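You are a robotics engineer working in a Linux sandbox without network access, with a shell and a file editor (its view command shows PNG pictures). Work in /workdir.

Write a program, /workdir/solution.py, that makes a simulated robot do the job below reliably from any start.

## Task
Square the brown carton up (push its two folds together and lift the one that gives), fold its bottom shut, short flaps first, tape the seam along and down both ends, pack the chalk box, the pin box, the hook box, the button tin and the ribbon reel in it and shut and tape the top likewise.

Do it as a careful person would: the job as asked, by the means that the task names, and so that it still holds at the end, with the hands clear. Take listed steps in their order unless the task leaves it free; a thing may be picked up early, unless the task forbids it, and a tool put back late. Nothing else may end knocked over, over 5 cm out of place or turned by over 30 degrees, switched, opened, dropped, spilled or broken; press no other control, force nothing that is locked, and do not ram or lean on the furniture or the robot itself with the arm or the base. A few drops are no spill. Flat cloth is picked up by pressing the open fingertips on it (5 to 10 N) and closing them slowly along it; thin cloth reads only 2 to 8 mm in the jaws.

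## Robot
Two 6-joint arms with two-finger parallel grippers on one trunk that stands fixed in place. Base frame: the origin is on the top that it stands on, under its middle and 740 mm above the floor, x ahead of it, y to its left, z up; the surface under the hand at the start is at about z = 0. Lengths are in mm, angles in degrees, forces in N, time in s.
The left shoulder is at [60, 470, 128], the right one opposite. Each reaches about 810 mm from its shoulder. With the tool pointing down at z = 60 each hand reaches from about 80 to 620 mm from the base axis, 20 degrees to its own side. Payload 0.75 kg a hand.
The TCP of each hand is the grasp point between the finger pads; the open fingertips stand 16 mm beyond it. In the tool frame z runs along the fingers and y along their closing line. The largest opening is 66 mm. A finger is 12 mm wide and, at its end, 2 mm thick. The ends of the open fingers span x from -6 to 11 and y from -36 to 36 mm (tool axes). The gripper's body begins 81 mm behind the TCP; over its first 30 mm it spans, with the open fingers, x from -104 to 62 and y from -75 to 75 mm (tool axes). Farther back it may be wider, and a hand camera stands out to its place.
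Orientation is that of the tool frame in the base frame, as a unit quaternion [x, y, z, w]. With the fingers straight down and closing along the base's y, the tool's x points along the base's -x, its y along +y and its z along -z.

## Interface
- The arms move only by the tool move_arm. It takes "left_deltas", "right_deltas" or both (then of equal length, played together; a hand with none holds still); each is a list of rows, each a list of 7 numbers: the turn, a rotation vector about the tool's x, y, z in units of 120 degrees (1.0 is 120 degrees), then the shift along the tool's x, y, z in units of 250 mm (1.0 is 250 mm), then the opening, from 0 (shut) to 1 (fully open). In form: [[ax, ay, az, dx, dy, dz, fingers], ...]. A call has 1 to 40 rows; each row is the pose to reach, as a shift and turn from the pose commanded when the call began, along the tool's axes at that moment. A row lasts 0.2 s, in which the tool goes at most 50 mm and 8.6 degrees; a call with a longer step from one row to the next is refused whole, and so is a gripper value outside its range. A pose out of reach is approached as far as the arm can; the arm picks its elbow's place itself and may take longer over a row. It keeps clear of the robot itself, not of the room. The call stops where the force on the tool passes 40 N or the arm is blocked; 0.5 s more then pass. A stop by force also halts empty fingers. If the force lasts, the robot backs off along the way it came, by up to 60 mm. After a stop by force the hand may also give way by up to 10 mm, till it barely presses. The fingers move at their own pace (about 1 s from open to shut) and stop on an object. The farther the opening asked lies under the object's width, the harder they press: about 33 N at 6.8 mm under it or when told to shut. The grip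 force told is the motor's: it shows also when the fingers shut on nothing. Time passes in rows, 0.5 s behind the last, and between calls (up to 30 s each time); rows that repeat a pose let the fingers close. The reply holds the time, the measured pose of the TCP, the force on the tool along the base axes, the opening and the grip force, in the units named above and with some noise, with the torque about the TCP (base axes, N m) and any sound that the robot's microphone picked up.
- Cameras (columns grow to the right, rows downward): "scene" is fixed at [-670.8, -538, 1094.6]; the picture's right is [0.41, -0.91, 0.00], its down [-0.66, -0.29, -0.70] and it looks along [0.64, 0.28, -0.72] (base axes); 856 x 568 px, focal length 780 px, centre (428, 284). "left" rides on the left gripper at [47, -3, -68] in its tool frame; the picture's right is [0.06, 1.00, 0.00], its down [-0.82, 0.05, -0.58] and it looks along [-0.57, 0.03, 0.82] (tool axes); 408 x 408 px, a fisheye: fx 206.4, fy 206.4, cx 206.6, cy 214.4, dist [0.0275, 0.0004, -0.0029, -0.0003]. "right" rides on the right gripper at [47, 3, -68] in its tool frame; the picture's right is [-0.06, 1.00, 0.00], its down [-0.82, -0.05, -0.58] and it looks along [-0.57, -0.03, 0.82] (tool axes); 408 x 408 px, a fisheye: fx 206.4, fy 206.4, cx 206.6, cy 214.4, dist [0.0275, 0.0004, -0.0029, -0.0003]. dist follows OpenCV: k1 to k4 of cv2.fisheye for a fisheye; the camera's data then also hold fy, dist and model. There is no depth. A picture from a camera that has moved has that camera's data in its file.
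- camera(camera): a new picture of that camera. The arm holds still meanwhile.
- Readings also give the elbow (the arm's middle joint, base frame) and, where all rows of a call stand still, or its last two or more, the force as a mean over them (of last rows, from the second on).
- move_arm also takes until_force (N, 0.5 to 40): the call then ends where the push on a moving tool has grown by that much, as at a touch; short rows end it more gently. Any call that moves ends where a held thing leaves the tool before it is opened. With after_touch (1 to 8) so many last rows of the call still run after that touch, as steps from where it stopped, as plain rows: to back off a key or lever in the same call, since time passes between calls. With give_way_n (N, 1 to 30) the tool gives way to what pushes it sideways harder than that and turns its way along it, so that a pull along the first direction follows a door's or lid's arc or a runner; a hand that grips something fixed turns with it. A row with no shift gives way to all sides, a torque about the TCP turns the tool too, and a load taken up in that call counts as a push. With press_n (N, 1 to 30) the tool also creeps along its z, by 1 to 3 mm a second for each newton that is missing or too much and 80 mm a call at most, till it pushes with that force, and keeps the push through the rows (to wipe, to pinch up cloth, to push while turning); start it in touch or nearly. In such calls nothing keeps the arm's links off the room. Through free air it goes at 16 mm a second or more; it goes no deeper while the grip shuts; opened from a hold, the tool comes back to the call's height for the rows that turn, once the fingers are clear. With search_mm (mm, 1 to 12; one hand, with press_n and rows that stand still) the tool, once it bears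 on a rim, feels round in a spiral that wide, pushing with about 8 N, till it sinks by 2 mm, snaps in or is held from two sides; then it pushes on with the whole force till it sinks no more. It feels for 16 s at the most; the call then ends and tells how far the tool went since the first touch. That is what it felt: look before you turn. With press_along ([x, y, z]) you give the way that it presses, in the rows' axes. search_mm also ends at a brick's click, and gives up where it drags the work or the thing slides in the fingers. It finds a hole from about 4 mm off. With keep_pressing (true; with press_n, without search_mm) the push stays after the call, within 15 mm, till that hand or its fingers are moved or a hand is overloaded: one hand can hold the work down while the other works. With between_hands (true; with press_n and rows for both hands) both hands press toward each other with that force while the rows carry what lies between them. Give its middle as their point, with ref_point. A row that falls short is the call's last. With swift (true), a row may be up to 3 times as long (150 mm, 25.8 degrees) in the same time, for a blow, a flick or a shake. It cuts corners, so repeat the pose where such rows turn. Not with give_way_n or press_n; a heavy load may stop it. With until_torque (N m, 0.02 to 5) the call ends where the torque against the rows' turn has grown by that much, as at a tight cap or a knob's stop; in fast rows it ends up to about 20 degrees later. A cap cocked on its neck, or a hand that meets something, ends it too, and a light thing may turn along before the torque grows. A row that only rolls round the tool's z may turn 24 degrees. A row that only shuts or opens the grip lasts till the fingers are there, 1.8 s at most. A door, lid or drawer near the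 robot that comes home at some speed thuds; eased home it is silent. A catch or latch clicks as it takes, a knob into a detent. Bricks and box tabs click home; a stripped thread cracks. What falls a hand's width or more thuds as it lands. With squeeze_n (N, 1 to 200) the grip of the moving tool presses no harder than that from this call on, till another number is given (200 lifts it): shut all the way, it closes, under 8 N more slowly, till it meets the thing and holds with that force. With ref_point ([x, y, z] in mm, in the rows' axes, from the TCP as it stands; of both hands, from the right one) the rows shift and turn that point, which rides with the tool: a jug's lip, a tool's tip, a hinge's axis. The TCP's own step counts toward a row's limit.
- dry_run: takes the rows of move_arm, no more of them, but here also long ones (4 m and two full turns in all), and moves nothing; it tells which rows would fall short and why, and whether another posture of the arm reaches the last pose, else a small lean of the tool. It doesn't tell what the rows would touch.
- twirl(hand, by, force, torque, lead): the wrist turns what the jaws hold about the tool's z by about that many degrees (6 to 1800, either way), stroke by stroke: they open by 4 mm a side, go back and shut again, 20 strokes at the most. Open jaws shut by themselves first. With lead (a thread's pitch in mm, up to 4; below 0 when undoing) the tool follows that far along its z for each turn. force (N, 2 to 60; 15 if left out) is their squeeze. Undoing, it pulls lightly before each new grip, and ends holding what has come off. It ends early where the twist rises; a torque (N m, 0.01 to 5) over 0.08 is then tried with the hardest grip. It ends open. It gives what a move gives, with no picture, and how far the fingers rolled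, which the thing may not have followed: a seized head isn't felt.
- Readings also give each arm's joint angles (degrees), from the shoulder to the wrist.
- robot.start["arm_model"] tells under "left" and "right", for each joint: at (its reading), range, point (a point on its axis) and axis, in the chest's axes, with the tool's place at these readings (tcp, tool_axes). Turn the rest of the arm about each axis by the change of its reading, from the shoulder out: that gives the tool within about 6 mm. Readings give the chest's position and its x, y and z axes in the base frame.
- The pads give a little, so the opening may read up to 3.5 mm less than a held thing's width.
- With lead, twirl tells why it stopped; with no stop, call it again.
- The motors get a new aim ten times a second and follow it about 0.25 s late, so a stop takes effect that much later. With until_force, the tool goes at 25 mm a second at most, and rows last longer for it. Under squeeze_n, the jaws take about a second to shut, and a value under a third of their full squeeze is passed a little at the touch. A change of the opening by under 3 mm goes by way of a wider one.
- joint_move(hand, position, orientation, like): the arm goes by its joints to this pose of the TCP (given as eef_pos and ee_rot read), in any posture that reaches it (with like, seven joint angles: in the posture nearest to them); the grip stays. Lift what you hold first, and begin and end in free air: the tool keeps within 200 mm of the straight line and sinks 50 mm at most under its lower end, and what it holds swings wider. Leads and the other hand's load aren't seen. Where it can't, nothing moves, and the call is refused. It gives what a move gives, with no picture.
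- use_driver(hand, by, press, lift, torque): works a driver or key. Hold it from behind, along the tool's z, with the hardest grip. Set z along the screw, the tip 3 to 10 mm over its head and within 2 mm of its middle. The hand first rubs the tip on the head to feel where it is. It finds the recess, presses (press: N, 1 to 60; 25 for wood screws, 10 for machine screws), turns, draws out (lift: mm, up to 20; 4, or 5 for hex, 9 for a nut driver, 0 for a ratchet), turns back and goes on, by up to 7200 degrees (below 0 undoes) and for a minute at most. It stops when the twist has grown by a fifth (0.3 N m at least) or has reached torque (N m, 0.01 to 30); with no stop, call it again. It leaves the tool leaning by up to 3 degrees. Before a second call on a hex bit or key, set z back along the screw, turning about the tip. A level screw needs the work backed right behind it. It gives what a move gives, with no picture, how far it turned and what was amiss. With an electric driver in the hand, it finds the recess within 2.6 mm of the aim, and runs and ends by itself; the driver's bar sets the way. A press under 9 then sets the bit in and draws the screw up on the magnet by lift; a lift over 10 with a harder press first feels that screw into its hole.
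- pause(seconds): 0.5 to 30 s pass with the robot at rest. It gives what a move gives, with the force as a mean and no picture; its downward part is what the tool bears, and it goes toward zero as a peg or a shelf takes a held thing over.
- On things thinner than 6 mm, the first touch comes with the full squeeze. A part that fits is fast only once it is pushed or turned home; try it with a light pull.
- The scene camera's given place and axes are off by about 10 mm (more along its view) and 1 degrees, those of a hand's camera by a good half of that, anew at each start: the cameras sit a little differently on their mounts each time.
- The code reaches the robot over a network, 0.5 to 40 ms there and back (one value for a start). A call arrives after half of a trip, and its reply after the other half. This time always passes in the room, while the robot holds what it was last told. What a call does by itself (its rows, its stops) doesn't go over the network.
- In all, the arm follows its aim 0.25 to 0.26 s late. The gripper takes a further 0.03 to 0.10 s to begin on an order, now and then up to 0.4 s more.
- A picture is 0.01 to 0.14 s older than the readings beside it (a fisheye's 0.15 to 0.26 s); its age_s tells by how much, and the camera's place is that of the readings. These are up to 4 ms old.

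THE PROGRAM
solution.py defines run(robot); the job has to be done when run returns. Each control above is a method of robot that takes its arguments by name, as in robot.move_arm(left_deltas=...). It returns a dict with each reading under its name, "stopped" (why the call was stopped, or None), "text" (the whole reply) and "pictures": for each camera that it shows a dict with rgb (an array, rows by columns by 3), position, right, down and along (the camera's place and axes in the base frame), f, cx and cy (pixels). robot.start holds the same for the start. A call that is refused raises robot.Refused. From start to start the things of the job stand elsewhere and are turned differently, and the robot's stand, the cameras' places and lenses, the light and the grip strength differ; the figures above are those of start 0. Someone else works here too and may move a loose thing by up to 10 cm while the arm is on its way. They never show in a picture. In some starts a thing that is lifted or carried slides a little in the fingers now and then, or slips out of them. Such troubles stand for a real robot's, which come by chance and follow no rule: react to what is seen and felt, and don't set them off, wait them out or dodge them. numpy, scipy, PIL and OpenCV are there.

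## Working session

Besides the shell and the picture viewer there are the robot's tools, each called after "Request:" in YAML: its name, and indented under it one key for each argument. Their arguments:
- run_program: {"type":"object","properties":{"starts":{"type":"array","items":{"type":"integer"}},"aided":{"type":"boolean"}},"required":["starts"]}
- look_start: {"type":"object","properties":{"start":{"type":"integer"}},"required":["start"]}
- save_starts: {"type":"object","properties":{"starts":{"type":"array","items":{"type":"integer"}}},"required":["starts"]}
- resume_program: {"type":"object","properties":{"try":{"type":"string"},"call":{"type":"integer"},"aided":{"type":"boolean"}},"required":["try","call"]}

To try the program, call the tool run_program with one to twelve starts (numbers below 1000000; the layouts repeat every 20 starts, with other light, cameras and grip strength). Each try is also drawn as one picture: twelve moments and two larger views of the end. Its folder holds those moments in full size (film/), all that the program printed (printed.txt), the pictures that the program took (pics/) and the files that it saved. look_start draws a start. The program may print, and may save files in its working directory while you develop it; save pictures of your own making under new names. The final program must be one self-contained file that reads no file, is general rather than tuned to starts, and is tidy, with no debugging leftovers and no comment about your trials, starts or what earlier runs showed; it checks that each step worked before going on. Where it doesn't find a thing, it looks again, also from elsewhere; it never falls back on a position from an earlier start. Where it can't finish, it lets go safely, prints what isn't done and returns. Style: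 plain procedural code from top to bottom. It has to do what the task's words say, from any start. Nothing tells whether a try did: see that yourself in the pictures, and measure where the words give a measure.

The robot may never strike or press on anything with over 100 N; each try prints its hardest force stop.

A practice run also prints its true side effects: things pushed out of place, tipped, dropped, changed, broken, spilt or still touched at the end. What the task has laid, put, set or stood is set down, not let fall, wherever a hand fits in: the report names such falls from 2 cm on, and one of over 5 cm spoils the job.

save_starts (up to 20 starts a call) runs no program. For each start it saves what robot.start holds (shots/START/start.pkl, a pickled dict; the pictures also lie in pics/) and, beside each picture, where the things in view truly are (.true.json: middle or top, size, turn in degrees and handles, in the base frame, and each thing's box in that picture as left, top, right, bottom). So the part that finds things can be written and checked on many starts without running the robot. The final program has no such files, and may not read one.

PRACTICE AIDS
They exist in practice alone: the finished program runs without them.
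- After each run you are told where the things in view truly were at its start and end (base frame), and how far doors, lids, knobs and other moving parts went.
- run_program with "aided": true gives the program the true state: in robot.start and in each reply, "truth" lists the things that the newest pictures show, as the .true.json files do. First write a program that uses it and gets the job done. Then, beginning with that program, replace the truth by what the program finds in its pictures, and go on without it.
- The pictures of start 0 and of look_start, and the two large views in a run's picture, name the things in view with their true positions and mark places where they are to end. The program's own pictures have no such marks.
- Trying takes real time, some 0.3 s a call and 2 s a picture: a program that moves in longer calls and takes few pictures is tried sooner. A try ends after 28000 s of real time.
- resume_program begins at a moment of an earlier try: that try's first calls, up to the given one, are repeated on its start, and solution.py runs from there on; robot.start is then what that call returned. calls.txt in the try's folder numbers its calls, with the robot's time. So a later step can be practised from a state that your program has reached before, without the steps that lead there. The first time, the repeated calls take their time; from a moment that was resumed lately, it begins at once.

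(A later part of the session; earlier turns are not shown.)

Request:
run_program:
  starts: [205,206,200,201,202,203,208,209,210,211,213,219]
  aided: true

```text
start 205: the program ran to its end; ended at 1409 s after 828 calls; force stops 1, the hardest at 40 N; side effects: none; picture: runs/078_start205/film.png
truly, at the start (base frame, mm): chalk box middle [364.0, -40.0, 26.0], turned 179.0 degrees; brown carton inside top [83.0, -274.0, 79.0], turned -66.0 degrees; pin box middle [180.0, 50.0, 23.0], turned -174.0 degrees; hook box middle [280.0, 54.0, 25.0], turned -178.0 degrees; button tin middle [178.0, -48.0, 26.0], turned -178.0 degrees; ribbon reel middle [270.0, -46.0, 26.0], turned 172.0 degrees; carton leaflet middle [475.0, -335.0, 133.0], turned -94.0 degrees; brown carton back top flap middle [257.0, -361.0, 11.0], turned to 0.0 degrees (shut 90.0, open 0.0); brown carton back wall middle [180.0, -395.0, 11.0], turned to 178.0 degrees (shut 90.0, open 0.0); brown carton front top flap middle [196.0, -224.0, 2.0], turned to 0.0 degrees (shut 90.0, open 0.0); purple shorts middle [465.0, 284.0, 22.0]; brown carton left top flap middle [178.0, -194.0, 8.0], turned to 0.0 degrees (shut 90.0, open 0.0); brown carton back bottom flap middle [104.0, -429.0, 11.0], turned to 0.0 degrees (shut 90.0, open 0.0); brown carton left wall middle [105.0, -226.0, 8.0], turned to 2.0 degrees (shut 90.0, open 0.0); brown carton front bottom flap middle [43.0, -292.0, 2.0], turned to 0.0 degrees (shut 90.0, open 0.0); brown carton left bottom flap middle [32.0, -259.0, 8.0], turned to 0.0 degrees (shut 90.0, open 0.0)
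truly, at the end (base frame, mm): brown carton middle [178.0, -169.0, 47.0], turned -5.0 degrees; red tape gun middle [176.0, -703.0, 29.0], turned -18.0 degrees; trimmings board middle [271.0, 5.0, 6.0], turned 172.0 degrees; purple shorts middle [465.0, 284.0, 22.0]; brown carton front top flap middle [175.0, -207.0, 93.0], turned to 90.4 degrees (shut 90.0, open 0.0); brown carton right top flap middle [245.0, -252.0, 88.0], turned to 91.4 degrees (shut 90.0, open 0.0); green t-shirt middle [633.0, 4.0, 29.0]; brown carton back wall middle [166.0, -323.0, 47.0], turned to 90.0 degrees (shut 90.0, open 0.0); brown carton left top flap middle [98.0, -240.0, 88.0], turned to 91.3 degrees (shut 90.0, open 0.0); brown carton back top flap middle [169.0, -284.0, 93.0], turned to 90.1 degrees (shut 90.0, open 0.0)
truly, parts that move: brown carton back top flap turns from 90 (shut) to 0 (open) degrees: 0 at the start, -102.9 to 90.4 on the way, 90.1 at the end; brown carton back wall turns from 90 (shut) to 0 (open) degrees: 178 at the start, 45 to 178 on the way, 90 at the end; brown carton front top flap turns from 90 (shut) to 0 (open) degrees: 0 at the start, -103.6 to 90.5 on the way, 90.4 at the end; brown carton left top flap turns from 90 (shut) to 0 (open) degrees: 0 at the start, 0 to 147.5 on the way, 91.3 at the end; brown carton back bottom flap turns from 90 (shut) to 0 (open) degrees: 0 at the start, -68.6 to 90.5 on the way, 90 at the end; brown carton left wall turns from 90 (shut) to 0 (open) degrees: 2 at the start, 2 to 135 on the way, 90 at the end; brown carton front bottom flap turns from 90 (shut) to 0 (open) degrees: 0 at the start, -64.6 to 90.5 on the way, 90 at the end; brown carton left bottom flap turns from 90 (shut) to 0 (open) degrees: 0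 at the start, 0 to 149 on the way, 89.7 at the end

start 206: the program ran to its end; ended at 1423 s after 843 calls; force stops 1, the hardest at 40 N; side effects: none; picture: runs/078_start206/film.png
truly, at the start (base frame, mm): brown carton middle [87.0, -271.0, 2.0], turned -104.0 degrees; chalk box middle [122.0, -69.0, 26.0], turned 81.0 degrees; brown carton inside top [48.0, -261.0, 79.0], turned -104.0 degrees; pin box middle [236.0, 101.0, 23.0], turned 88.0 degrees; hook box middle [227.0, 2.0, 25.0], turned 84.0 degrees; button tin middle [139.0, 116.0, 26.0], turned 85.0 degrees; ribbon reel middle [128.0, 25.0, 26.0], turned 75.0 degrees; carton leaflet middle [417.0, -362.0, 133.0], turned -90.0 degrees; trimmings board middle [178.0, 18.0, 6.0], turned 85.0 degrees; brown carton front top flap middle [168.0, -291.0, 2.0], turned to 0.0 degrees (shut 90.0, open 0.0); brown carton left top flap middle [173.0, -256.0, 8.0], turned to 0.0 degrees (shut 90.0, open 0.0); brown carton back top flap middle [131.0, -437.0, 11.0], turned to 0.0 degrees (shut 90.0, open 0.0); green t-shirt middle [583.0, 54.0, 29.0]; brown carton left wall middle [95.0, -237.0, 8.0], turned to 2.0 degrees (shut 90.0, open 0.0); brown carton back wall middle [50.0, -416.0, 11.0], turned to 178.0 degrees (shut 90.0, open 0.0); brown carton left bottom flap middle [18.0, -217.0, 8.0], turned to 0.0 degrees (shut 90.0, open 0.0)
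truly, at the end (base frame, mm): brown carton middle [176.0, -170.0, 47.0], turned -6.0 degrees; red tape gun middle [128.0, -673.0, 29.0], turned -16.0 degrees; trimmings board middle [180.0, 22.0, 6.0], turned 85.0 degrees; brown carton front top flap middle [172.0, -208.0, 93.0], turned to 90.3 degrees (shut 90.0, open 0.0); brown carton left top flap middle [93.0, -239.0, 89.0], turned to 90.0 degrees (shut 90.0, open 0.0); brown carton back wall middle [157.0, -322.0, 47.0], turned to 88.8 degrees (shut 90.0, open 0.0); brown carton back top flap middle [161.0, -284.0, 93.0], turned to 90.1 degrees (shut 90.0, open 0.0); green t-shirt middle [583.0, 54.0, 29.0]; brown carton left wall middle [55.0, -235.0, 47.0], turned to 91.2 degrees (shut 90.0, open 0.0)
truly, parts that move: brown carton front top flap turns from 90 (shut) to 0 (open) degrees: 0 at the start, -104.6 to 90.4 on the way, 90.3 at the end; brown carton left top flap turns from 90 (shut) to 0 (open) degrees: 0 at the start, 0 to 147.4 on the way, 90 at the end; brown carton back top flap turns from 90 (shut) to 0 (open) degrees: 0 at the start, -101.6 to 90.4 on the way, 90.1 at the end; brown carton left wall turns from 90 (shut) to 0 (open) degrees: 2 at the start, 2 to 135 on the way, 91.2 at the end; brown carton back wall turns from 90 (shut) to 0 (open) degrees: 178 at the start, 45 to 178 on the way, 88.8 at the end; brown carton left bottom flap turns from 90 (shut) to 0 (open) degrees: 0 at the start, 0 to 147 on the way, 89.8 at the end; brown carton front bottom flap turns from 90 (shut) to 0 (open) degrees: 0 at the start, -67.6 to 90.4 on the way, 90 at the end; brown carton back bottom flap turns from 90 (shut) to 0 (open) degrees: 0 at the start, -59.6 to 90.4 on the way, 90 at the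 end

start 200: the program ran to its end; ended at 1040 s after 632 calls; force stops 0; side effects: pk goods was pushed out of place; picture: runs/078_start200/film.png
truly, at the start (base frame, mm): brown carton middle [157.0, -300.0, 2.0], turned -89.0 degrees; chalk box middle [176.0, -107.0, 26.0], turned 96.0 degrees; brown carton inside top [117.0, -301.0, 79.0], turned -89.0 degrees; pin box middle [241.0, 87.0, 23.0], turned 104.0 degrees; hook box middle [258.0, -11.0, 25.0], turned 100.0 degrees; button tin middle [143.0, 76.0, 26.0], turned 100.0 degrees; ribbon reel middle [157.0, -15.0, 26.0], turned 90.0 degrees; carton leaflet middle [502.0, -362.0, 133.0], turned -103.0 degrees; brown carton back top flap middle [244.0, -448.0, 11.0], turned to 0.0 degrees (shut 90.0, open 0.0); brown carton front top flap middle [240.0, -298.0, 2.0], turned to 0.0 degrees (shut 90.0, open 0.0); brown carton left top flap middle [236.0, -263.0, 8.0], turned to 0.0 degrees (shut 90.0, open 0.0); brown carton back wall middle [160.0, -450.0, 11.0], turned to 178.0 degrees (shut 90.0, open 0.0); purple shorts middle [465.0, 284.0, 22.0]; brown carton left wall middle [156.0, -265.0, 8.0], turned to 2.0 degrees (shut 90.0, open 0.0); red tape gun middle [179.0, -627.0, 29.0], turned 2.0 degrees; brown carton back bottom flap middle [76.0, -452.0, 11.0], turned to 0.0 degrees (shut 90.0, open 0.0)
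truly, at the end (base frame, mm): brown carton middle [171.0, 62.0, 47.0], turned 14.0 degrees; chalk box middle [195.0, -35.0, 18.0], turned -75.0 degrees; brown carton inside top [190.0, -12.0, 8.0], turned 14.0 degrees; pin box middle [231.0, 357.0, 23.0], turned 105.0 degrees; hook box middle [197.0, -36.0, 44.0], turned -76.0 degrees; button tin middle [181.0, 24.0, 18.0], turned 113.0 degrees; ribbon reel middle [243.0, 194.0, 26.0], turned 100.0 degrees; brown carton front top flap middle [163.0, 93.0, 114.0], turned to -57.1 degrees (shut 90.0, open 0.0); brown carton right top flap middle [297.0, 15.0, 127.0], turned to -0.0 degrees (shut 90.0, open 0.0); trimmings board middle [198.0, 260.0, 6.0], turned 101.0 degrees; brown carton right wall middle [297.0, 15.0, 47.0], turned to 90.4 degrees (shut 90.0, open 0.0); brown carton back top flap middle [215.0, -119.0, 112.0], turned to -59.5 degrees (shut 90.0, open 0.0); purple shorts middle [465.0, 284.0, 22.0]; brown carton left top flap middle [80.0, -40.0, 127.0], turned to 0.0 degrees (shut 90.0, open 0.0); brown carton front bottom flap middle [180.0, 25.0, 2.0], turned to 90.2 degrees (shut 90.0, open 0.0); carton leaflet middle [502.0, -362.0, 133.0], turned -103.0 degrees
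truly, parts that move: brown carton back top flap turns from 90 (shut) to 0 (open) degrees: 0 at the start, -107.5 to 3.2 on the way, -59.5 at the end; brown carton front top flap turns from 90 (shut) to 0 (open) degrees: 0 at the start, -103.5 to 1.4 on the way, -57.1 at the end; brown carton left top flap turns from 90 (shut) to 0 (open) degrees: 0 at the start, 0 to 0 on the way, 0 at the end; brown carton back wall turns from 90 (shut) to 0 (open) degrees: 178 at the start, 45 to 178 on the way, 89.6 at the end; brown carton left wall turns from 90 (shut) to 0 (open) degrees: 2 at the start, 2 to 135 on the way, 90.4 at the end; brown carton back bottom flap turns from 90 (shut) to 0 (open) degrees: 0 at the start, -70.5 to 90.4 on the way, 90 at the end; brown carton left bottom flap turns from 90 (shut) to 0 (open) degrees: 0 at the start, 0 to 146.4 on the way, 89.9 at the end; brown carton front bottom flap turns from 90 (shut) to 0 (open) degrees: 0 at the start, -67.4 to 90.5 on the way, 90.2 at the end

start 201: the program ran to its end; ended at 1345 s after 816 calls; force stops 0; side effects: none; picture: runs/078_start201/film.png
truly, at the start (base frame, mm): chalk box middle [370.0, -11.0, 26.0], turned 166.0 degrees; brown carton inside top [103.0, -241.0, 79.0], turned -78.0 degrees; pin box middle [211.0, 118.0, 23.0], turned 173.0 degrees; hook box middle [309.0, 100.0, 25.0], turned 169.0 degrees; button tin middle [187.0, 23.0, 26.0], turned 170.0 degrees; ribbon reel middle [277.0, 4.0, 26.0], turned 160.0 degrees; carton leaflet middle [473.0, -330.0, 133.0], turned -87.0 degrees; purple shorts middle [464.0, 284.0, 22.0]; brown carton back top flap middle [255.0, -363.0, 11.0], turned to 0.0 degrees (shut 90.0, open 0.0); brown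 carton back wall middle [173.0, -380.0, 11.0], turned to 178.0 degrees (shut 90.0, open 0.0); red tape gun middle [178.0, -641.0, 29.0], turned -10.0 degrees; brown carton front top flap middle [224.0, -216.0, 2.0], turned to 0.0 degrees (shut 90.0, open 0.0); brown carton back bottom flap middle [91.0, -397.0, 11.0], turned to 0.0 degrees (shut 90.0, open 0.0); brown carton left top flap middle [213.0, -182.0, 8.0], turned to 0.0 degrees (shut 90.0, open 0.0); brown carton left wall middle [135.0, -199.0, 8.0], turned to 2.0 degrees (shut 90.0, open 0.0)
truly, at the end (base frame, mm): brown carton middle [164.0, -168.0, 47.0], turned -5.0 degrees; red tape gun middle [184.0, -658.0, 29.0], turned -11.0 degrees; trimmings board middle [287.0, 54.0, 6.0], turned 164.0 degrees; purple shorts middle [464.0, 284.0, 22.0]; green t-shirt middle [633.0, 4.0, 29.0]; brown carton back wall middle [144.0, -321.0, 47.0], turned to 87.8 degrees (shut 90.0, open 0.0); brown carton front top flap middle [160.0, -206.0, 93.0], turned to 90.3 degrees (shut 90.0, open 0.0); brown carton back top flap middle [147.0, -283.0, 93.0], turned to 90.1 degrees (shut 90.0, open 0.0)
truly, parts that move: brown carton back top flap turns from 90 (shut) to 0 (open) degrees: 0 at the start, -103.7 to 90.4 on the way, 90.1 at the end; brown carton back wall turns from 90 (shut) to 0 (open) degrees: 178 at the start, 45 to 178 on the way, 87.8 at the end; brown carton front top flap turns from 90 (shut) to 0 (open) degrees: 0 at the start, -103.4 to 90.4 on the way, 90.3 at the end; brown carton back bottom flap turns from 90 (shut) to 0 (open) degrees: 0 at the start, -66.9 to 90.3 on the way, 90 at the end; brown carton left top flap turns from 90 (shut) to 0 (open) degrees: 0 at the start,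 0 to 148.9 on the way, 90.2 at the end; brown carton left wall turns from 90 (shut) to 0 (open) degrees: 2 at the start, 2 to 135 on the way, 92.2 at the end; brown carton left bottom flap turns from 90 (shut) to 0 (open) degrees: 0 at the start, 0 to 148.4 on the way, 89.7 at the end; brown carton front bottom flap turns from 90 (shut) to 0 (open) degrees: 0 at the start, -65.7 to 90.4 on the way, 90 at the end

start 202: the program ran to its end; ended at 1327 s after 778 calls; force stops 0; side effects: none; picture: runs/078_start202/film.png
truly, at the start (base frame, mm): brown carton middle [123.0, -286.0, 2.0], turned -107.0 degrees; chalk box middle [293.0, 206.0, 26.0], turned -94.0 degrees; brown carton inside top [85.0, -275.0, 79.0], turned -107.0 degrees; pin box middle [195.0, 26.0, 23.0], turned -87.0 degrees; hook box middle [195.0, 126.0, 25.0], turned -91.0 degrees; button tin middle [293.0, 20.0, 26.0], turned -90.0 degrees; ribbon reel middle [295.0, 112.0, 26.0], turned -100.0 degrees; trimmings board middle [245.0, 114.0, 6.0], turned -90.0 degrees; carton leaflet middle [460.0, -323.0, 133.0], turned -90.0 degrees; brown carton left top flap middle [210.0, -276.0, 8.0], turned to 0.0 degrees (shut 90.0, open 0.0); brown carton front top flap middle [203.0, -311.0, 2.0], turned to 0.0 degrees (shut 90.0, open 0.0); brown carton back top flap middle [159.0, -454.0, 11.0], turned to 0.0 degrees (shut 90.0, open 0.0); brown carton left wall middle [134.0, -253.0, 8.0], turned to 2.0 degrees (shut 90.0, open 0.0); brown carton back wall middle [79.0, -430.0, 11.0], turned to 178.0 degrees (shut 90.0, open 0.0); purple shorts middle [464.0, 284.0, 22.0]; red tape gun middle [167.0, -622.0, 29.0], turned -2.0 degrees
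truly, at the end (base frame, mm): brown carton middle [167.0, -171.0, 47.0], turned -6.0 degrees; red tape gun middle [136.0, -678.0, 29.0], turned 3.0 degrees; trimmings board middle [246.0, 115.0, 6.0], turned -91.0 degrees; purple shorts middle [464.0, 284.0, 22.0]; brown carton back top flap middle [151.0, -285.0, 93.0], turned to 90.1 degrees (shut 90.0, open 0.0)
truly, parts that move: brown carton left top flap turns from 90 (shut) to 0 (open) degrees: 0 at the start, 0 to 148.3 on the way, 90 at the end; brown carton front top flap turns from 90 (shut) to 0 (open) degrees: 0 at the start, -105.2 to 90.4 on the way, 90.3 at the end; brown carton back top flap turns from 90 (shut) to 0 (open) degrees: 0 at the start, -108.3 to 90.4 on the way, 90.1 at the end; brown carton left wall turns from 90 (shut) to 0 (open) degrees: 2 at the start, 2 to 135 on the way, 91.9 at the end; brown carton back wall turns from 90 (shut) to 0 (open) degrees: 178 at the start, 45 to 178 on the way, 88.1 at the end; brown carton left bottom flap turns from 90 (shut) to 0 (open) degrees: 0 at the start, 0 to 148.6 on the way, 89.7 at the end; brown carton front bottom flap turns from 90 (shut) to 0 (open) degrees: 0 at the start, -67.2 to 90.4 on the way, 90 at the end; brown carton back bottom flap turns from 90 (shut) to 0 (open) degrees: 0 at the start, -63.9 to 90.4 on the way, 90 at the end

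start 203: the program ran to its end; ended at 1268 s after 741 calls; force stops 0; side effects: none; picture: runs/078_start203/film.png
truly, at the start (base frame, mm): chalk box middle [257.0, 81.0, 26.0], turned -102.0 degrees; brown carton inside top [78.0, -288.0, 79.0], turned -83.0 degrees; pin box middle [133.0, -83.0, 23.0], turned -95.0 degrees; hook box middle [148.0, 16.0, 25.0], turned -99.0 degrees; button tin middle [229.0, -103.0, 26.0], turned -98.0 degrees; ribbon reel middle [245.0, -12.0, 26.0], turned -108.0 degrees; carton leaflet middle [455.0, -359.0, 133.0], turned -93.0 degrees; brown carton back top flap middle [219.0, -422.0, 11.0], turned to 0.0 degrees (shut 90.0, open 0.0); brown carton back wall middle [135.0, -432.0, 11.0], turned to 178.0 degrees (shut 90.0, open 0.0); brown carton front top flap middle [201.0, -273.0, 2.0], turned to 0.0 degrees (shut 90.0, open 0.0); purple shorts middle [465.0, 284.0, 22.0]; brown carton left top flap middle [193.0, -239.0, 8.0], turned to 0.0 degrees (shut 90.0, open 0.0); brown carton back bottom flap middle [52.0, -442.0, 11.0], turned to 0.0 degrees (shut 90.0, open 0.0); brown carton left wall middle [113.0, -248.0, 8.0], turned to 2.0 degrees (shut 90.0, open 0.0); red tape gun middle [144.0, -651.0, 29.0], turned 13.0 degrees; brown carton front bottom flap middle [34.0, -293.0, 2.0], turned to 0.0 degrees (shut 90.0, open 0.0)
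truly, at the end (base frame, mm): brown carton middle [172.0, -174.0, 47.0], turned -6.0 degrees; red tape gun middle [149.0, -652.0, 29.0], turned 12.0 degrees; trimmings board middle [197.0, 2.0, 6.0], turned -98.0 degrees; brown carton front top flap middle [169.0, -212.0, 93.0], turned to 90.4 degrees (shut 90.0, open 0.0); brown carton right top flap middle [236.0, -256.0, 88.0], turned to 92.0 degrees (shut 90.0, open 0.0); purple shorts middle [465.0, 284.0, 22.0]; brown carton left top flap middle [89.0, -244.0, 89.0], turned to 90.8 degrees (shut 90.0, open 0.0); brown carton right wall middle [274.0, -261.0, 47.0], turned to 91.7 degrees (shut 90.0, open 0.0); brown carton back top flap middle [156.0, -288.0, 93.0], turned to 90.0 degrees (shut 90.0, open 0.0); brown carton back wall middle [152.0, -326.0, 47.0], turned to 88.3 degrees (shut 90.0, open 0.0); brown carton left wall middle [51.0, -239.0, 47.0], turned to 91.7 degrees (shut 90.0, open 0.0)
truly, parts that move: brown carton back top flap turns from 90 (shut) to 0 (open) degrees: 0 at the start, -105.5 to 90.4 on the way, 90 at the end; brown carton back wall turns from 90 (shut) to 0 (open) degrees: 178 at the start, 45 to 178 on the way, 88.3 at the end; brown carton front top flap turns from 90 (shut) to 0 (open) degrees: 0 at the start, -107 to 90.5 on the way, 90.4 at the end; brown carton left top flap turns from 90 (shut) to 0 (open) degrees: 0 at the start, 0 to 148.7 on the way, 90.8 at the end; brown carton back bottom flap turns from 90 (shut) to 0 (open) degrees: 0 at the start, -60.5 to 90.4 on the way, 90 at the end; brown carton left wall turns from 90 (shut) to 0 (open) degrees: 2 at the start, 2 to 135 on the way, 91.7 at the end; brown carton front bottom flap turns from 90 (shut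) to 0 (open) degrees: 0 at the start, -70.7 to 90.4 on the way, 90 at the end; brown carton left bottom flap turns from 90 (shut) to 0 (open) degrees: 0 at the start, 0 to 149.6 on the way, 89.7 at the end

start 208: the program ran to its end; ended at 1333 s after 785 calls; force stops 0; side effects: none; picture: runs/078_start208/film.png
truly, at the start (base frame, mm): brown carton middle [122.0, -228.0, 2.0], turned -78.0 degrees; chalk box middle [219.0, 229.0, 26.0], turned -90.0 degrees; brown carton inside top [83.0, -236.0, 79.0], turned -78.0 degrees; pin box middle [134.0, 42.0, 23.0], turned -83.0 degrees; hook box middle [127.0, 142.0, 25.0], turned -87.0 degrees; button tin middle [232.0, 43.0, 26.0], turned -86.0 degrees; ribbon reel middle [228.0, 135.0, 26.0], turned -96.0 degrees; carton leaflet middle [477.0, -279.0, 133.0], turned -109.0 degrees; trimmings board middle [178.0, 134.0, 6.0], turned -86.0 degrees; brown carton back top flap middle [234.0, -358.0, 11.0], turned to 0.0 degrees (shut 90.0, open 0.0); brown carton left top flap middle [193.0, -177.0, 8.0], turned to 0.0 degrees (shut 90.0, open 0.0); green t-shirt middle [633.0, 54.0, 29.0]; brown carton front top flap middle [204.0, -211.0, 2.0], turned to 0.0 degrees (shut 90.0, open 0.0); brown carton back wall middle [152.0, -375.0, 11.0], turned to 178.0 degrees (shut 90.0, open 0.0); purple shorts middle [465.0, 334.0, 22.0]; brown carton left wall middle [114.0, -194.0, 8.0], turned to 2.0 degrees (shut 90.0, open 0.0)
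truly, at the end (base frame, mm): brown carton middle [165.0, -171.0, 47.0], turned -6.0 degrees; red tape gun middle [146.0, -648.0, 29.0], turned 5.0 degrees; trimmings board middle [178.0, 140.0, 6.0], turned -86.0 degrees; purple shorts middle [465.0, 334.0, 22.0]; brown carton back wall middle [145.0, -323.0, 47.0], turned to 88.4 degrees (shut 90.0, open 0.0); brown carton back top flap middle [149.0, -285.0, 93.0], turned to 90.1 degrees (shut 90.0, open 0.0); brown carton front top flap middle [161.0, -209.0, 93.0], turned to 90.3 degrees (shut 90.0, open 0.0)
truly, parts that move: brown carton back top flap turns from 90 (shut) to 0 (open) degrees: 0 at the start, -103.5 to 90.4 on the way, 90.1 at the end; brown carton left top flap turns from 90 (shut) to 0 (open) degrees: 0 at the start, 0 to 149.4 on the way, 90.6 at the end; brown carton front top flap turns from 90 (shut) to 0 (open) degrees: 0 at the start, -107.8 to 90.4 on the way, 90.3 at the end; brown carton back wall turns from 90 (shut) to 0 (open) degrees: 178 at the start, 45 to 178 on the way, 88.4 at the end; brown carton left wall turns from 90 (shut) to 0 (open) degrees: 2 at the start, 2 to 135 on the way, 91.6 at the end; brown carton left bottom flap turns from 90 (shut) to 0 (open) degrees: 0 at the start, 0 to 148 on the way, 89.7 at the end; brown carton front bottom flap turns from 90 (shut) to 0 (open) degrees: 0 at the start, -69.8 to 90.4 on the way, 90 at the end; brown carton back bottom flap turns from 90 (shut) to 0 (open) degrees: 0 at the start, -61.3 to 90.4 on the way, 90 at the end

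start 209: the program ran to its end; ended at 1348 s after 782 calls; force stops 0; side effects: none; picture: runs/078_start209/film.png
truly, at the start (base frame, mm): brown carton middle [139.0, -283.0, 2.0], turned -84.0 degrees; chalk box middle [246.0, 290.0, 26.0], turned -115.0 degrees; brown carton inside top [99.0, -287.0, 79.0], turned -84.0 degrees; pin box middle [89.0, 158.0, 23.0], turned -108.0 degrees; hook box middle [126.0, 251.0, 25.0], turned -112.0 degrees; button tin middle [178.0, 117.0, 26.0], turned -111.0 degrees; ribbon reel middle [214.0, 202.0, 26.0], turned -121.0 degrees; carton leaflet middle [420.0, -295.0, 133.0], turned -90.0 degrees; green t-shirt middle [583.0, 54.0, 29.0]; trimmings board middle [168.0, 222.0, 6.0], turned -111.0 degrees; brown carton back top flap middle [237.0, -424.0, 11.0], turned to 0.0 degrees (shut 90.0, open 0.0); purple shorts middle [415.0, 334.0, 22.0]; brown carton front top flap middle [222.0, -275.0, 2.0], turned to 0.0 degrees (shut 90.0, open 0.0); orange t-shirt middle [593.0, -644.0, 29.0]; brown carton left top flap middle [215.0, -241.0, 8.0], turned to 0.0 degrees (shut 90.0, open 0.0); brown carton back wall middle [154.0, -433.0, 11.0], turned to 178.0 degrees (shut 90.0, open 0.0)
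truly, at the end (base frame, mm): brown carton middle [170.0, -170.0, 47.0], turned -5.0 degrees; red tape gun middle [115.0, -653.0, 29.0], turned 0.0 degrees; trimmings board middle [167.0, 222.0, 6.0], turned -109.0 degrees; purple shorts middle [415.0, 334.0, 22.0]; brown carton back top flap middle [157.0, -285.0, 93.0], turned to 90.1 degrees (shut 90.0, open 0.0)
truly, parts that move: brown carton back top flap turns from 90 (shut) to 0 (open) degrees: 0 at the start, -103.7 to 90.4 on the way, 90.1 at the end; brown carton front top flap turns from 90 (shut) to 0 (open) degrees: 0 at the start, -105.9 to 90.4 on the way, 90.3 at the end; brown carton left top flap turns from 90 (shut) to 0 (open) degrees: 0 at the start, 0 to 147.8 on the way, 90 at the end; brown carton back wall turns from 90 (shut) to 0 (open) degrees: 178 at the start, 45 to 178 on the way, 88.9 at the end; brown carton left wall turns from 90 (shut) to 0 (open) degrees: 2 at the start, 2 to 135 on the way, 91.1 at the end; brown carton left bottom flap turns from 90 (shut) to 0 (open) degrees: 0 at the start, 0 to 150 on the way, 89.7 at the end; brown carton front bottom flap turns from 90 (shut) to 0 (open) degrees: 0 at the start, -66.2 to 90.4 on the way, 90 at the end; brown carton back bottom flap turns from 90 (shut) to 0 (open) degrees: 0 at the start, -70 to 90.4 on the way, 90 at the end

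start 210: the program ran to its end; ended at 1242 s after 805 calls; force stops 2, the hardest at 40 N; side effects: pk goods was pushed out of place; picture: runs/078_start210/film.png
truly, at the start (base frame, mm): brown carton middle [204.0, -327.0, 2.0], turned -112.0 degrees; chalk box middle [300.0, -51.0, 26.0], turned 168.0 degrees; brown carton inside top [167.0, -312.0, 79.0], turned -112.0 degrees; pin box middle [137.0, 73.0, 23.0], turned 175.0 degrees; hook box middle [235.0, 58.0, 25.0], turned 171.0 degrees; button tin middle [116.0, -23.0, 26.0], turned 171.0 degrees; ribbon reel middle [206.0, -39.0, 26.0], turned 161.0 degrees; trimmings board middle [216.0, 10.0, 6.0], turned 171.0 degrees; carton leaflet middle [475.0, -375.0, 133.0], turned -85.0 degrees; brown carton left top flap middle [291.0, -324.0, 8.0], turned to 0.0 degrees (shut 90.0, open 0.0); brown carton front top flap middle [281.0, -358.0, 2.0], turned to 0.0 degrees (shut 90.0, open 0.0); brown carton left wall middle [217.0, -294.0, 8.0], turned to 2.0 degrees (shut 90.0, open 0.0); brown carton back top flap middle [225.0, -497.0, 11.0], turned to 0.0 degrees (shut 90.0, open 0.0); brown carton left bottom flap middle [143.0, -264.0, 8.0], turned to 0.0 degrees (shut 90.0, open 0.0); brown carton back wall middle [147.0, -466.0, 11.0], turned to 178.0 degrees (shut 90.0, open 0.0); brown carton front bottom flap middle [126.0, -296.0, 2.0], turned to 0.0 degrees (shut 90.0, open 0.0)
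truly, at the end (base frame, mm): brown carton middle [178.0, 62.0, 47.0], turned 13.0 degrees; chalk box middle [202.0, -46.0, 18.0], turned 103.0 degrees; pin box middle [71.0, 343.0, 23.0], turned 170.0 degrees; hook box middle [198.0, -42.0, 44.0], turned -77.0 degrees; button tin middle [185.0, 19.0, 18.0], turned 102.0 degrees; ribbon reel middle [185.0, 20.0, 46.0], turned 31.0 degrees; brown carton front top flap middle [170.0, 93.0, 114.0], turned to -57.6 degrees (shut 90.0, open 0.0); brown carton right top flap middle [303.0, 12.0, 127.0], turned to 0.3 degrees (shut 90.0, open 0.0); trimmings board middle [141.0, 267.0, 6.0], turned 163.0 degrees; brown carton right wall middle [303.0, 12.0, 47.0], turned to 90.4 degrees (shut 90.0, open 0.0); carton leaflet middle [475.0, -375.0, 133.0], turned -85.0 degrees; brown carton left top flap middle [86.0, -39.0, 127.0], turned to 0.0 degrees (shut 90.0, open 0.0); purple shorts middle [464.0, 284.0, 22.0]; brown carton back top flap middle [219.0, -120.0, 114.0], turned to -57.2 degrees (shut 90.0, open 0.0); brown carton front bottom flap middle [186.0, 24.0, 2.0], turned to 90.5 degrees (shut 90.0, open 0.0); brown carton right bottom flap middle [266.0, 4.0, 7.0], turned to 92.4 degrees (shut 90.0, open 0.0)
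truly, parts that move: brown carton left top flap turns from 90 (shut) to 0 (open) degrees: 0 at the start, 0 to 0 on the way, 0 at the end; brown carton front top flap turns from 90 (shut) to 0 (open) degrees: 0 at the start, -104.2 to 3.4 on the way, -57.6 at the end; brown carton left wall turns from 90 (shut) to 0 (open) degrees: 2 at the start, 2 to 135 on the way, 90.4 at the end; brown carton back top flap turns from 90 (shut) to 0 (open) degrees: 0 at the start, -103.5 to 2.9 on the way, -57.2 at the end; brown carton left bottom flap turns from 90 (shut) to 0 (open) degrees: 0 at the start, 0 to 151.2 on the way, 92 at the end; brown carton back wall turns from 90 (shut) to 0 (open) degrees: 178 at the start, 45 to 178 on the way, 89.6 at the end; brown carton front bottom flap turns from 90 (shut) to 0 (open) degrees: 0 at the start, -64 to 90.8 on the way, 90.5 at the end; brown carton back bottom flap turns from 90 (shut) to 0 (open) degrees: 0 at the start, -68.1 to 90.7 on the way, 90.2 at the end

start 211: the program ran to its end; ended at 1305 s after 776 calls; force stops 0; side effects: none; picture: runs/078_start211/film.png
truly, at the start (base frame, mm): brown carton middle [138.0, -253.0, 2.0], turned -92.0 degrees; chalk box middle [188.0, 60.0, 26.0], turned 87.0 degrees; pin box middle [282.0, 242.0, 23.0], turned 95.0 degrees; hook box middle [284.0, 142.0, 25.0], turned 91.0 degrees; button tin middle [184.0, 246.0, 26.0], turned 91.0 degrees; ribbon reel middle [184.0, 154.0, 26.0], turned 81.0 degrees; brown carton left top flap middle [220.0, -221.0, 8.0], turned to 0.0 degrees (shut 90.0, open 0.0); trimmings board middle [234.0, 153.0, 6.0], turned 91.0 degrees; brown carton front top flap middle [222.0, -256.0, 2.0], turned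 to 0.0 degrees (shut 90.0, open 0.0); carton leaflet middle [470.0, -345.0, 133.0], turned -90.0 degrees; brown carton left wall middle [140.0, -217.0, 8.0], turned to 2.0 degrees (shut 90.0, open 0.0); purple shorts middle [464.0, 284.0, 22.0]; brown carton back top flap middle [216.0, -406.0, 11.0], turned to 0.0 degrees (shut 90.0, open 0.0); brown carton left bottom flap middle [60.0, -214.0, 8.0], turned to 0.0 degrees (shut 90.0, open 0.0); green t-shirt middle [633.0, 4.0, 29.0]; brown carton front bottom flap middle [55.0, -249.0, 2.0], turned to 0.0 degrees (shut 90.0, open 0.0)
truly, at the end (base frame, mm): brown carton middle [167.0, -170.0, 47.0], turned -5.0 degrees; red tape gun middle [163.0, -684.0, 29.0], turned 0.0 degrees; trimmings board middle [235.0, 154.0, 6.0], turned 92.0 degrees; purple shorts middle [464.0, 284.0, 22.0]; brown carton back wall middle [149.0, -323.0, 47.0], turned to 88.4 degrees (shut 90.0, open 0.0); brown carton back top flap middle [153.0, -284.0, 93.0], turned to 90.1 degrees (shut 90.0, open 0.0)
truly, parts that move: brown carton left top flap turns from 90 (shut) to 0 (open) degrees: 0 at the start, 0 to 149.2 on the way, 90.4 at the end; brown carton front top flap turns from 90 (shut) to 0 (open) degrees: 0 at the start, -105 to 90.4 on the way, 90.3 at the end; brown carton left wall turns from 90 (shut) to 0 (open) degrees: 2 at the start, 2 to 135 on the way, 91.6 at the end; brown carton back top flap turns from 90 (shut) to 0 (open) degrees: 0 at the start, -108.4 to 90.4 on the way, 90.1 at the end; brown carton left bottom flap turns from 90 (shut) to 0 (open) degrees: 0 at the start, 0 to 148.7 on the way, 89.7 at the end; brown carton front bottom flap turns from 90 (shut) to 0 (open) degrees: 0 at the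 start, -66.1 to 90.5 on the way, 90 at the end; brown carton back wall turns from 90 (shut) to 0 (open) degrees: 178 at the start, 45 to 178 on the way, 88.4 at the end; brown carton back bottom flap turns from 90 (shut) to 0 (open) degrees: 0 at the start, -64.7 to 90.4 on the way, 90 at the end

start 213: the program ran to its end; ended at 1276 s after 770 calls; force stops 0; side effects: none; picture: runs/078_start213/film.png
truly, at the start (base frame, mm): chalk box middle [320.0, -1.0, 26.0], turned -176.0 degrees; brown carton inside top [147.0, -279.0, 79.0], turned -106.0 degrees; pin box middle [129.0, 73.0, 23.0], turned -169.0 degrees; hook box middle [228.0, 86.0, 25.0], turned -173.0 degrees; button tin middle [136.0, -25.0, 26.0], turned -173.0 degrees; ribbon reel middle [227.0, -15.0, 26.0], turned 177.0 degrees; purple shorts middle [464.0, 284.0, 22.0]; brown carton back top flap middle [225.0, -457.0, 11.0], turned to 0.0 degrees (shut 90.0, open 0.0); brown carton front top flap middle [266.0, -312.0, 2.0], turned to 0.0 degrees (shut 90.0, open 0.0); carton leaflet middle [507.0, -350.0, 133.0], turned -72.0 degrees; brown carton left top flap middle [272.0, -278.0, 8.0], turned to 0.0 degrees (shut 90.0, open 0.0); brown carton back wall middle [144.0, -434.0, 11.0], turned to 178.0 degrees (shut 90.0, open 0.0); brown carton left wall middle [195.0, -256.0, 8.0], turned to 2.0 degrees (shut 90.0, open 0.0); brown carton back bottom flap middle [63.0, -411.0, 11.0], turned to 0.0 degrees (shut 90.0, open 0.0); brown carton front bottom flap middle [104.0, -267.0, 2.0], turned to 0.0 degrees (shut 90.0, open 0.0); brown carton left bottom flap middle [118.0, -234.0, 8.0], turned to 0.0 degrees (shut 90.0, open 0.0)
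truly, at the end (base frame, mm): brown carton middle [172.0, -171.0, 47.0], turned -5.0 degrees; red tape gun middle [137.0, -651.0, 29.0], turned 4.0 degrees; trimmings board middle [224.0, 41.0, 6.0], turned 178.0 degrees; purple shorts middle [464.0, 284.0, 22.0]; brown carton front top flap middle [169.0, -209.0, 93.0], turned to 90.3 degrees (shut 90.0, open 0.0); brown carton right top flap middle [237.0, -252.0, 89.0], turned to 91.0 degrees (shut 90.0, open 0.0); brown carton back wall middle [154.0, -323.0, 47.0], turned to 87.9 degrees (shut 90.0, open 0.0); brown carton right wall middle [275.0, -257.0, 47.0], turned to 92.1 degrees (shut 90.0, open 0.0); brown carton back top flap middle [157.0, -285.0, 93.0], turned to 90.1 degrees (shut 90.0, open 0.0)
truly, parts that move: brown carton back top flap turns from 90 (shut) to 0 (open) degrees: 0 at the start, -102.9 to 90.4 on the way, 90.1 at the end; brown carton front top flap turns from 90 (shut) to 0 (open) degrees: 0 at the start, -105.2 to 90.4 on the way, 90.3 at the end; brown carton left top flap turns from 90 (shut) to 0 (open) degrees: 0 at the start, 0 to 149.1 on the way, 90.4 at the end; brown carton back wall turns from 90 (shut) to 0 (open) degrees: 178 at the start, 45 to 178 on the way, 87.9 at the end; brown carton left wall turns from 90 (shut) to 0 (open) degrees: 2 at the start, 2 to 135 on the way, 92.1 at the end; brown carton back bottom flap turns from 90 (shut) to 0 (open) degrees: 0 at the start, -61.7 to 90.4 on the way, 90 at the end; brown carton front bottom flap turns from 90 (shut) to 0 (open) degrees: 0 at the start, -67 to 90.3 on the way, 90 at the end; brown carton left bottom flap turns from 90 (shut) to 0 (open) degrees: 0 at the start, 0 to 148 on the way, 89.7 at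 the end

start 219: the program ran to its end; ended at 1304 s after 785 calls; force stops 0; side effects: none; picture: runs/078_start219/film.png
truly, at the start (base frame, mm): brown carton middle [104.0, -299.0, 2.0], turned -91.0 degrees; chalk box middle [184.0, -30.0, 26.0], turned 94.0 degrees; brown carton inside top [64.0, -299.0, 79.0], turned -91.0 degrees; pin box middle [257.0, 161.0, 23.0], turned 101.0 degrees; hook box middle [271.0, 62.0, 25.0], turned 97.0 degrees; button tin middle [159.0, 154.0, 26.0], turned 98.0 degrees; ribbon reel middle [170.0, 63.0, 26.0], turned 88.0 degrees; purple shorts middle [464.0, 284.0, 22.0]; brown carton back top flap middle [186.0, -450.0, 11.0], turned to 0.0 degrees (shut 90.0, open 0.0); carton leaflet middle [495.0, -328.0, 133.0], turned -99.0 degrees; brown carton front top flap middle [188.0, -300.0, 2.0], turned to 0.0 degrees (shut 90.0, open 0.0); brown carton back wall middle [102.0, -449.0, 11.0], turned to 178.0 degrees (shut 90.0, open 0.0); brown carton left top flap middle [184.0, -265.0, 8.0], turned to 0.0 degrees (shut 90.0, open 0.0); brown carton left wall middle [104.0, -264.0, 8.0], turned to 2.0 degrees (shut 90.0, open 0.0); brown carton back bottom flap middle [18.0, -448.0, 11.0], turned to 0.0 degrees (shut 90.0, open 0.0); red tape gun middle [175.0, -695.0, 29.0], turned 11.0 degrees
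truly, at the end (base frame, mm): brown carton middle [172.0, -168.0, 47.0], turned -5.0 degrees; red tape gun middle [180.0, -692.0, 29.0], turned 10.0 degrees; trimmings board middle [219.0, 69.0, 6.0], turned 96.0 degrees; purple shorts middle [464.0, 284.0, 22.0]; brown carton front top flap middle [169.0, -206.0, 93.0], turned to 90.4 degrees (shut 90.0, open 0.0); brown carton back wall middle [156.0, -321.0, 47.0], turned to 89.3 degrees (shut 90.0, open 0.0); brown carton back top flap middle [159.0, -283.0, 93.0], turned to 90.2 degrees (shut 90.0, open 0.0); brown carton right top flap middle [237.0, -251.0, 88.0], turned to 91.7 degrees (shut 90.0, open 0.0)
truly, parts that move: brown carton back top flap turns from 90 (shut) to 0 (open) degrees: 0 at the start, -102.5 to 90.5 on the way, 90.2 at the end; brown carton front top flap turns from 90 (shut) to 0 (open) degrees: 0 at the start, -103.5 to 90.5 on the way, 90.4 at the end; brown carton back wall turns from 90 (shut) to 0 (open) degrees: 178 at the start, 45 to 178 on the way, 89.3 at the end; brown carton left top flap turns from 90 (shut) to 0 (open) degrees: 0 at the start, 0 to 147.7 on the way, 91.2 at the end; brown carton left wall turns from 90 (shut) to 0 (open) degrees: 2 at the start, 2 to 135 on the way, 90.7 at the end; brown carton back bottom flap turns from 90 (shut) to 0 (open) degrees: 0 at the start, -68.7 to 90.4 on the way, 90 at the end; brown carton left bottom flap turns from 90 (shut) to 0 (open) degrees: 0 at the start, 0 to 149.3 on the way, 89.7 at the end; brown carton front bottom flap turns from 90 (shut) to 0 (open) degrees: 0 at the start, -58.7 to 90.4 on the way, 90 at the end
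```

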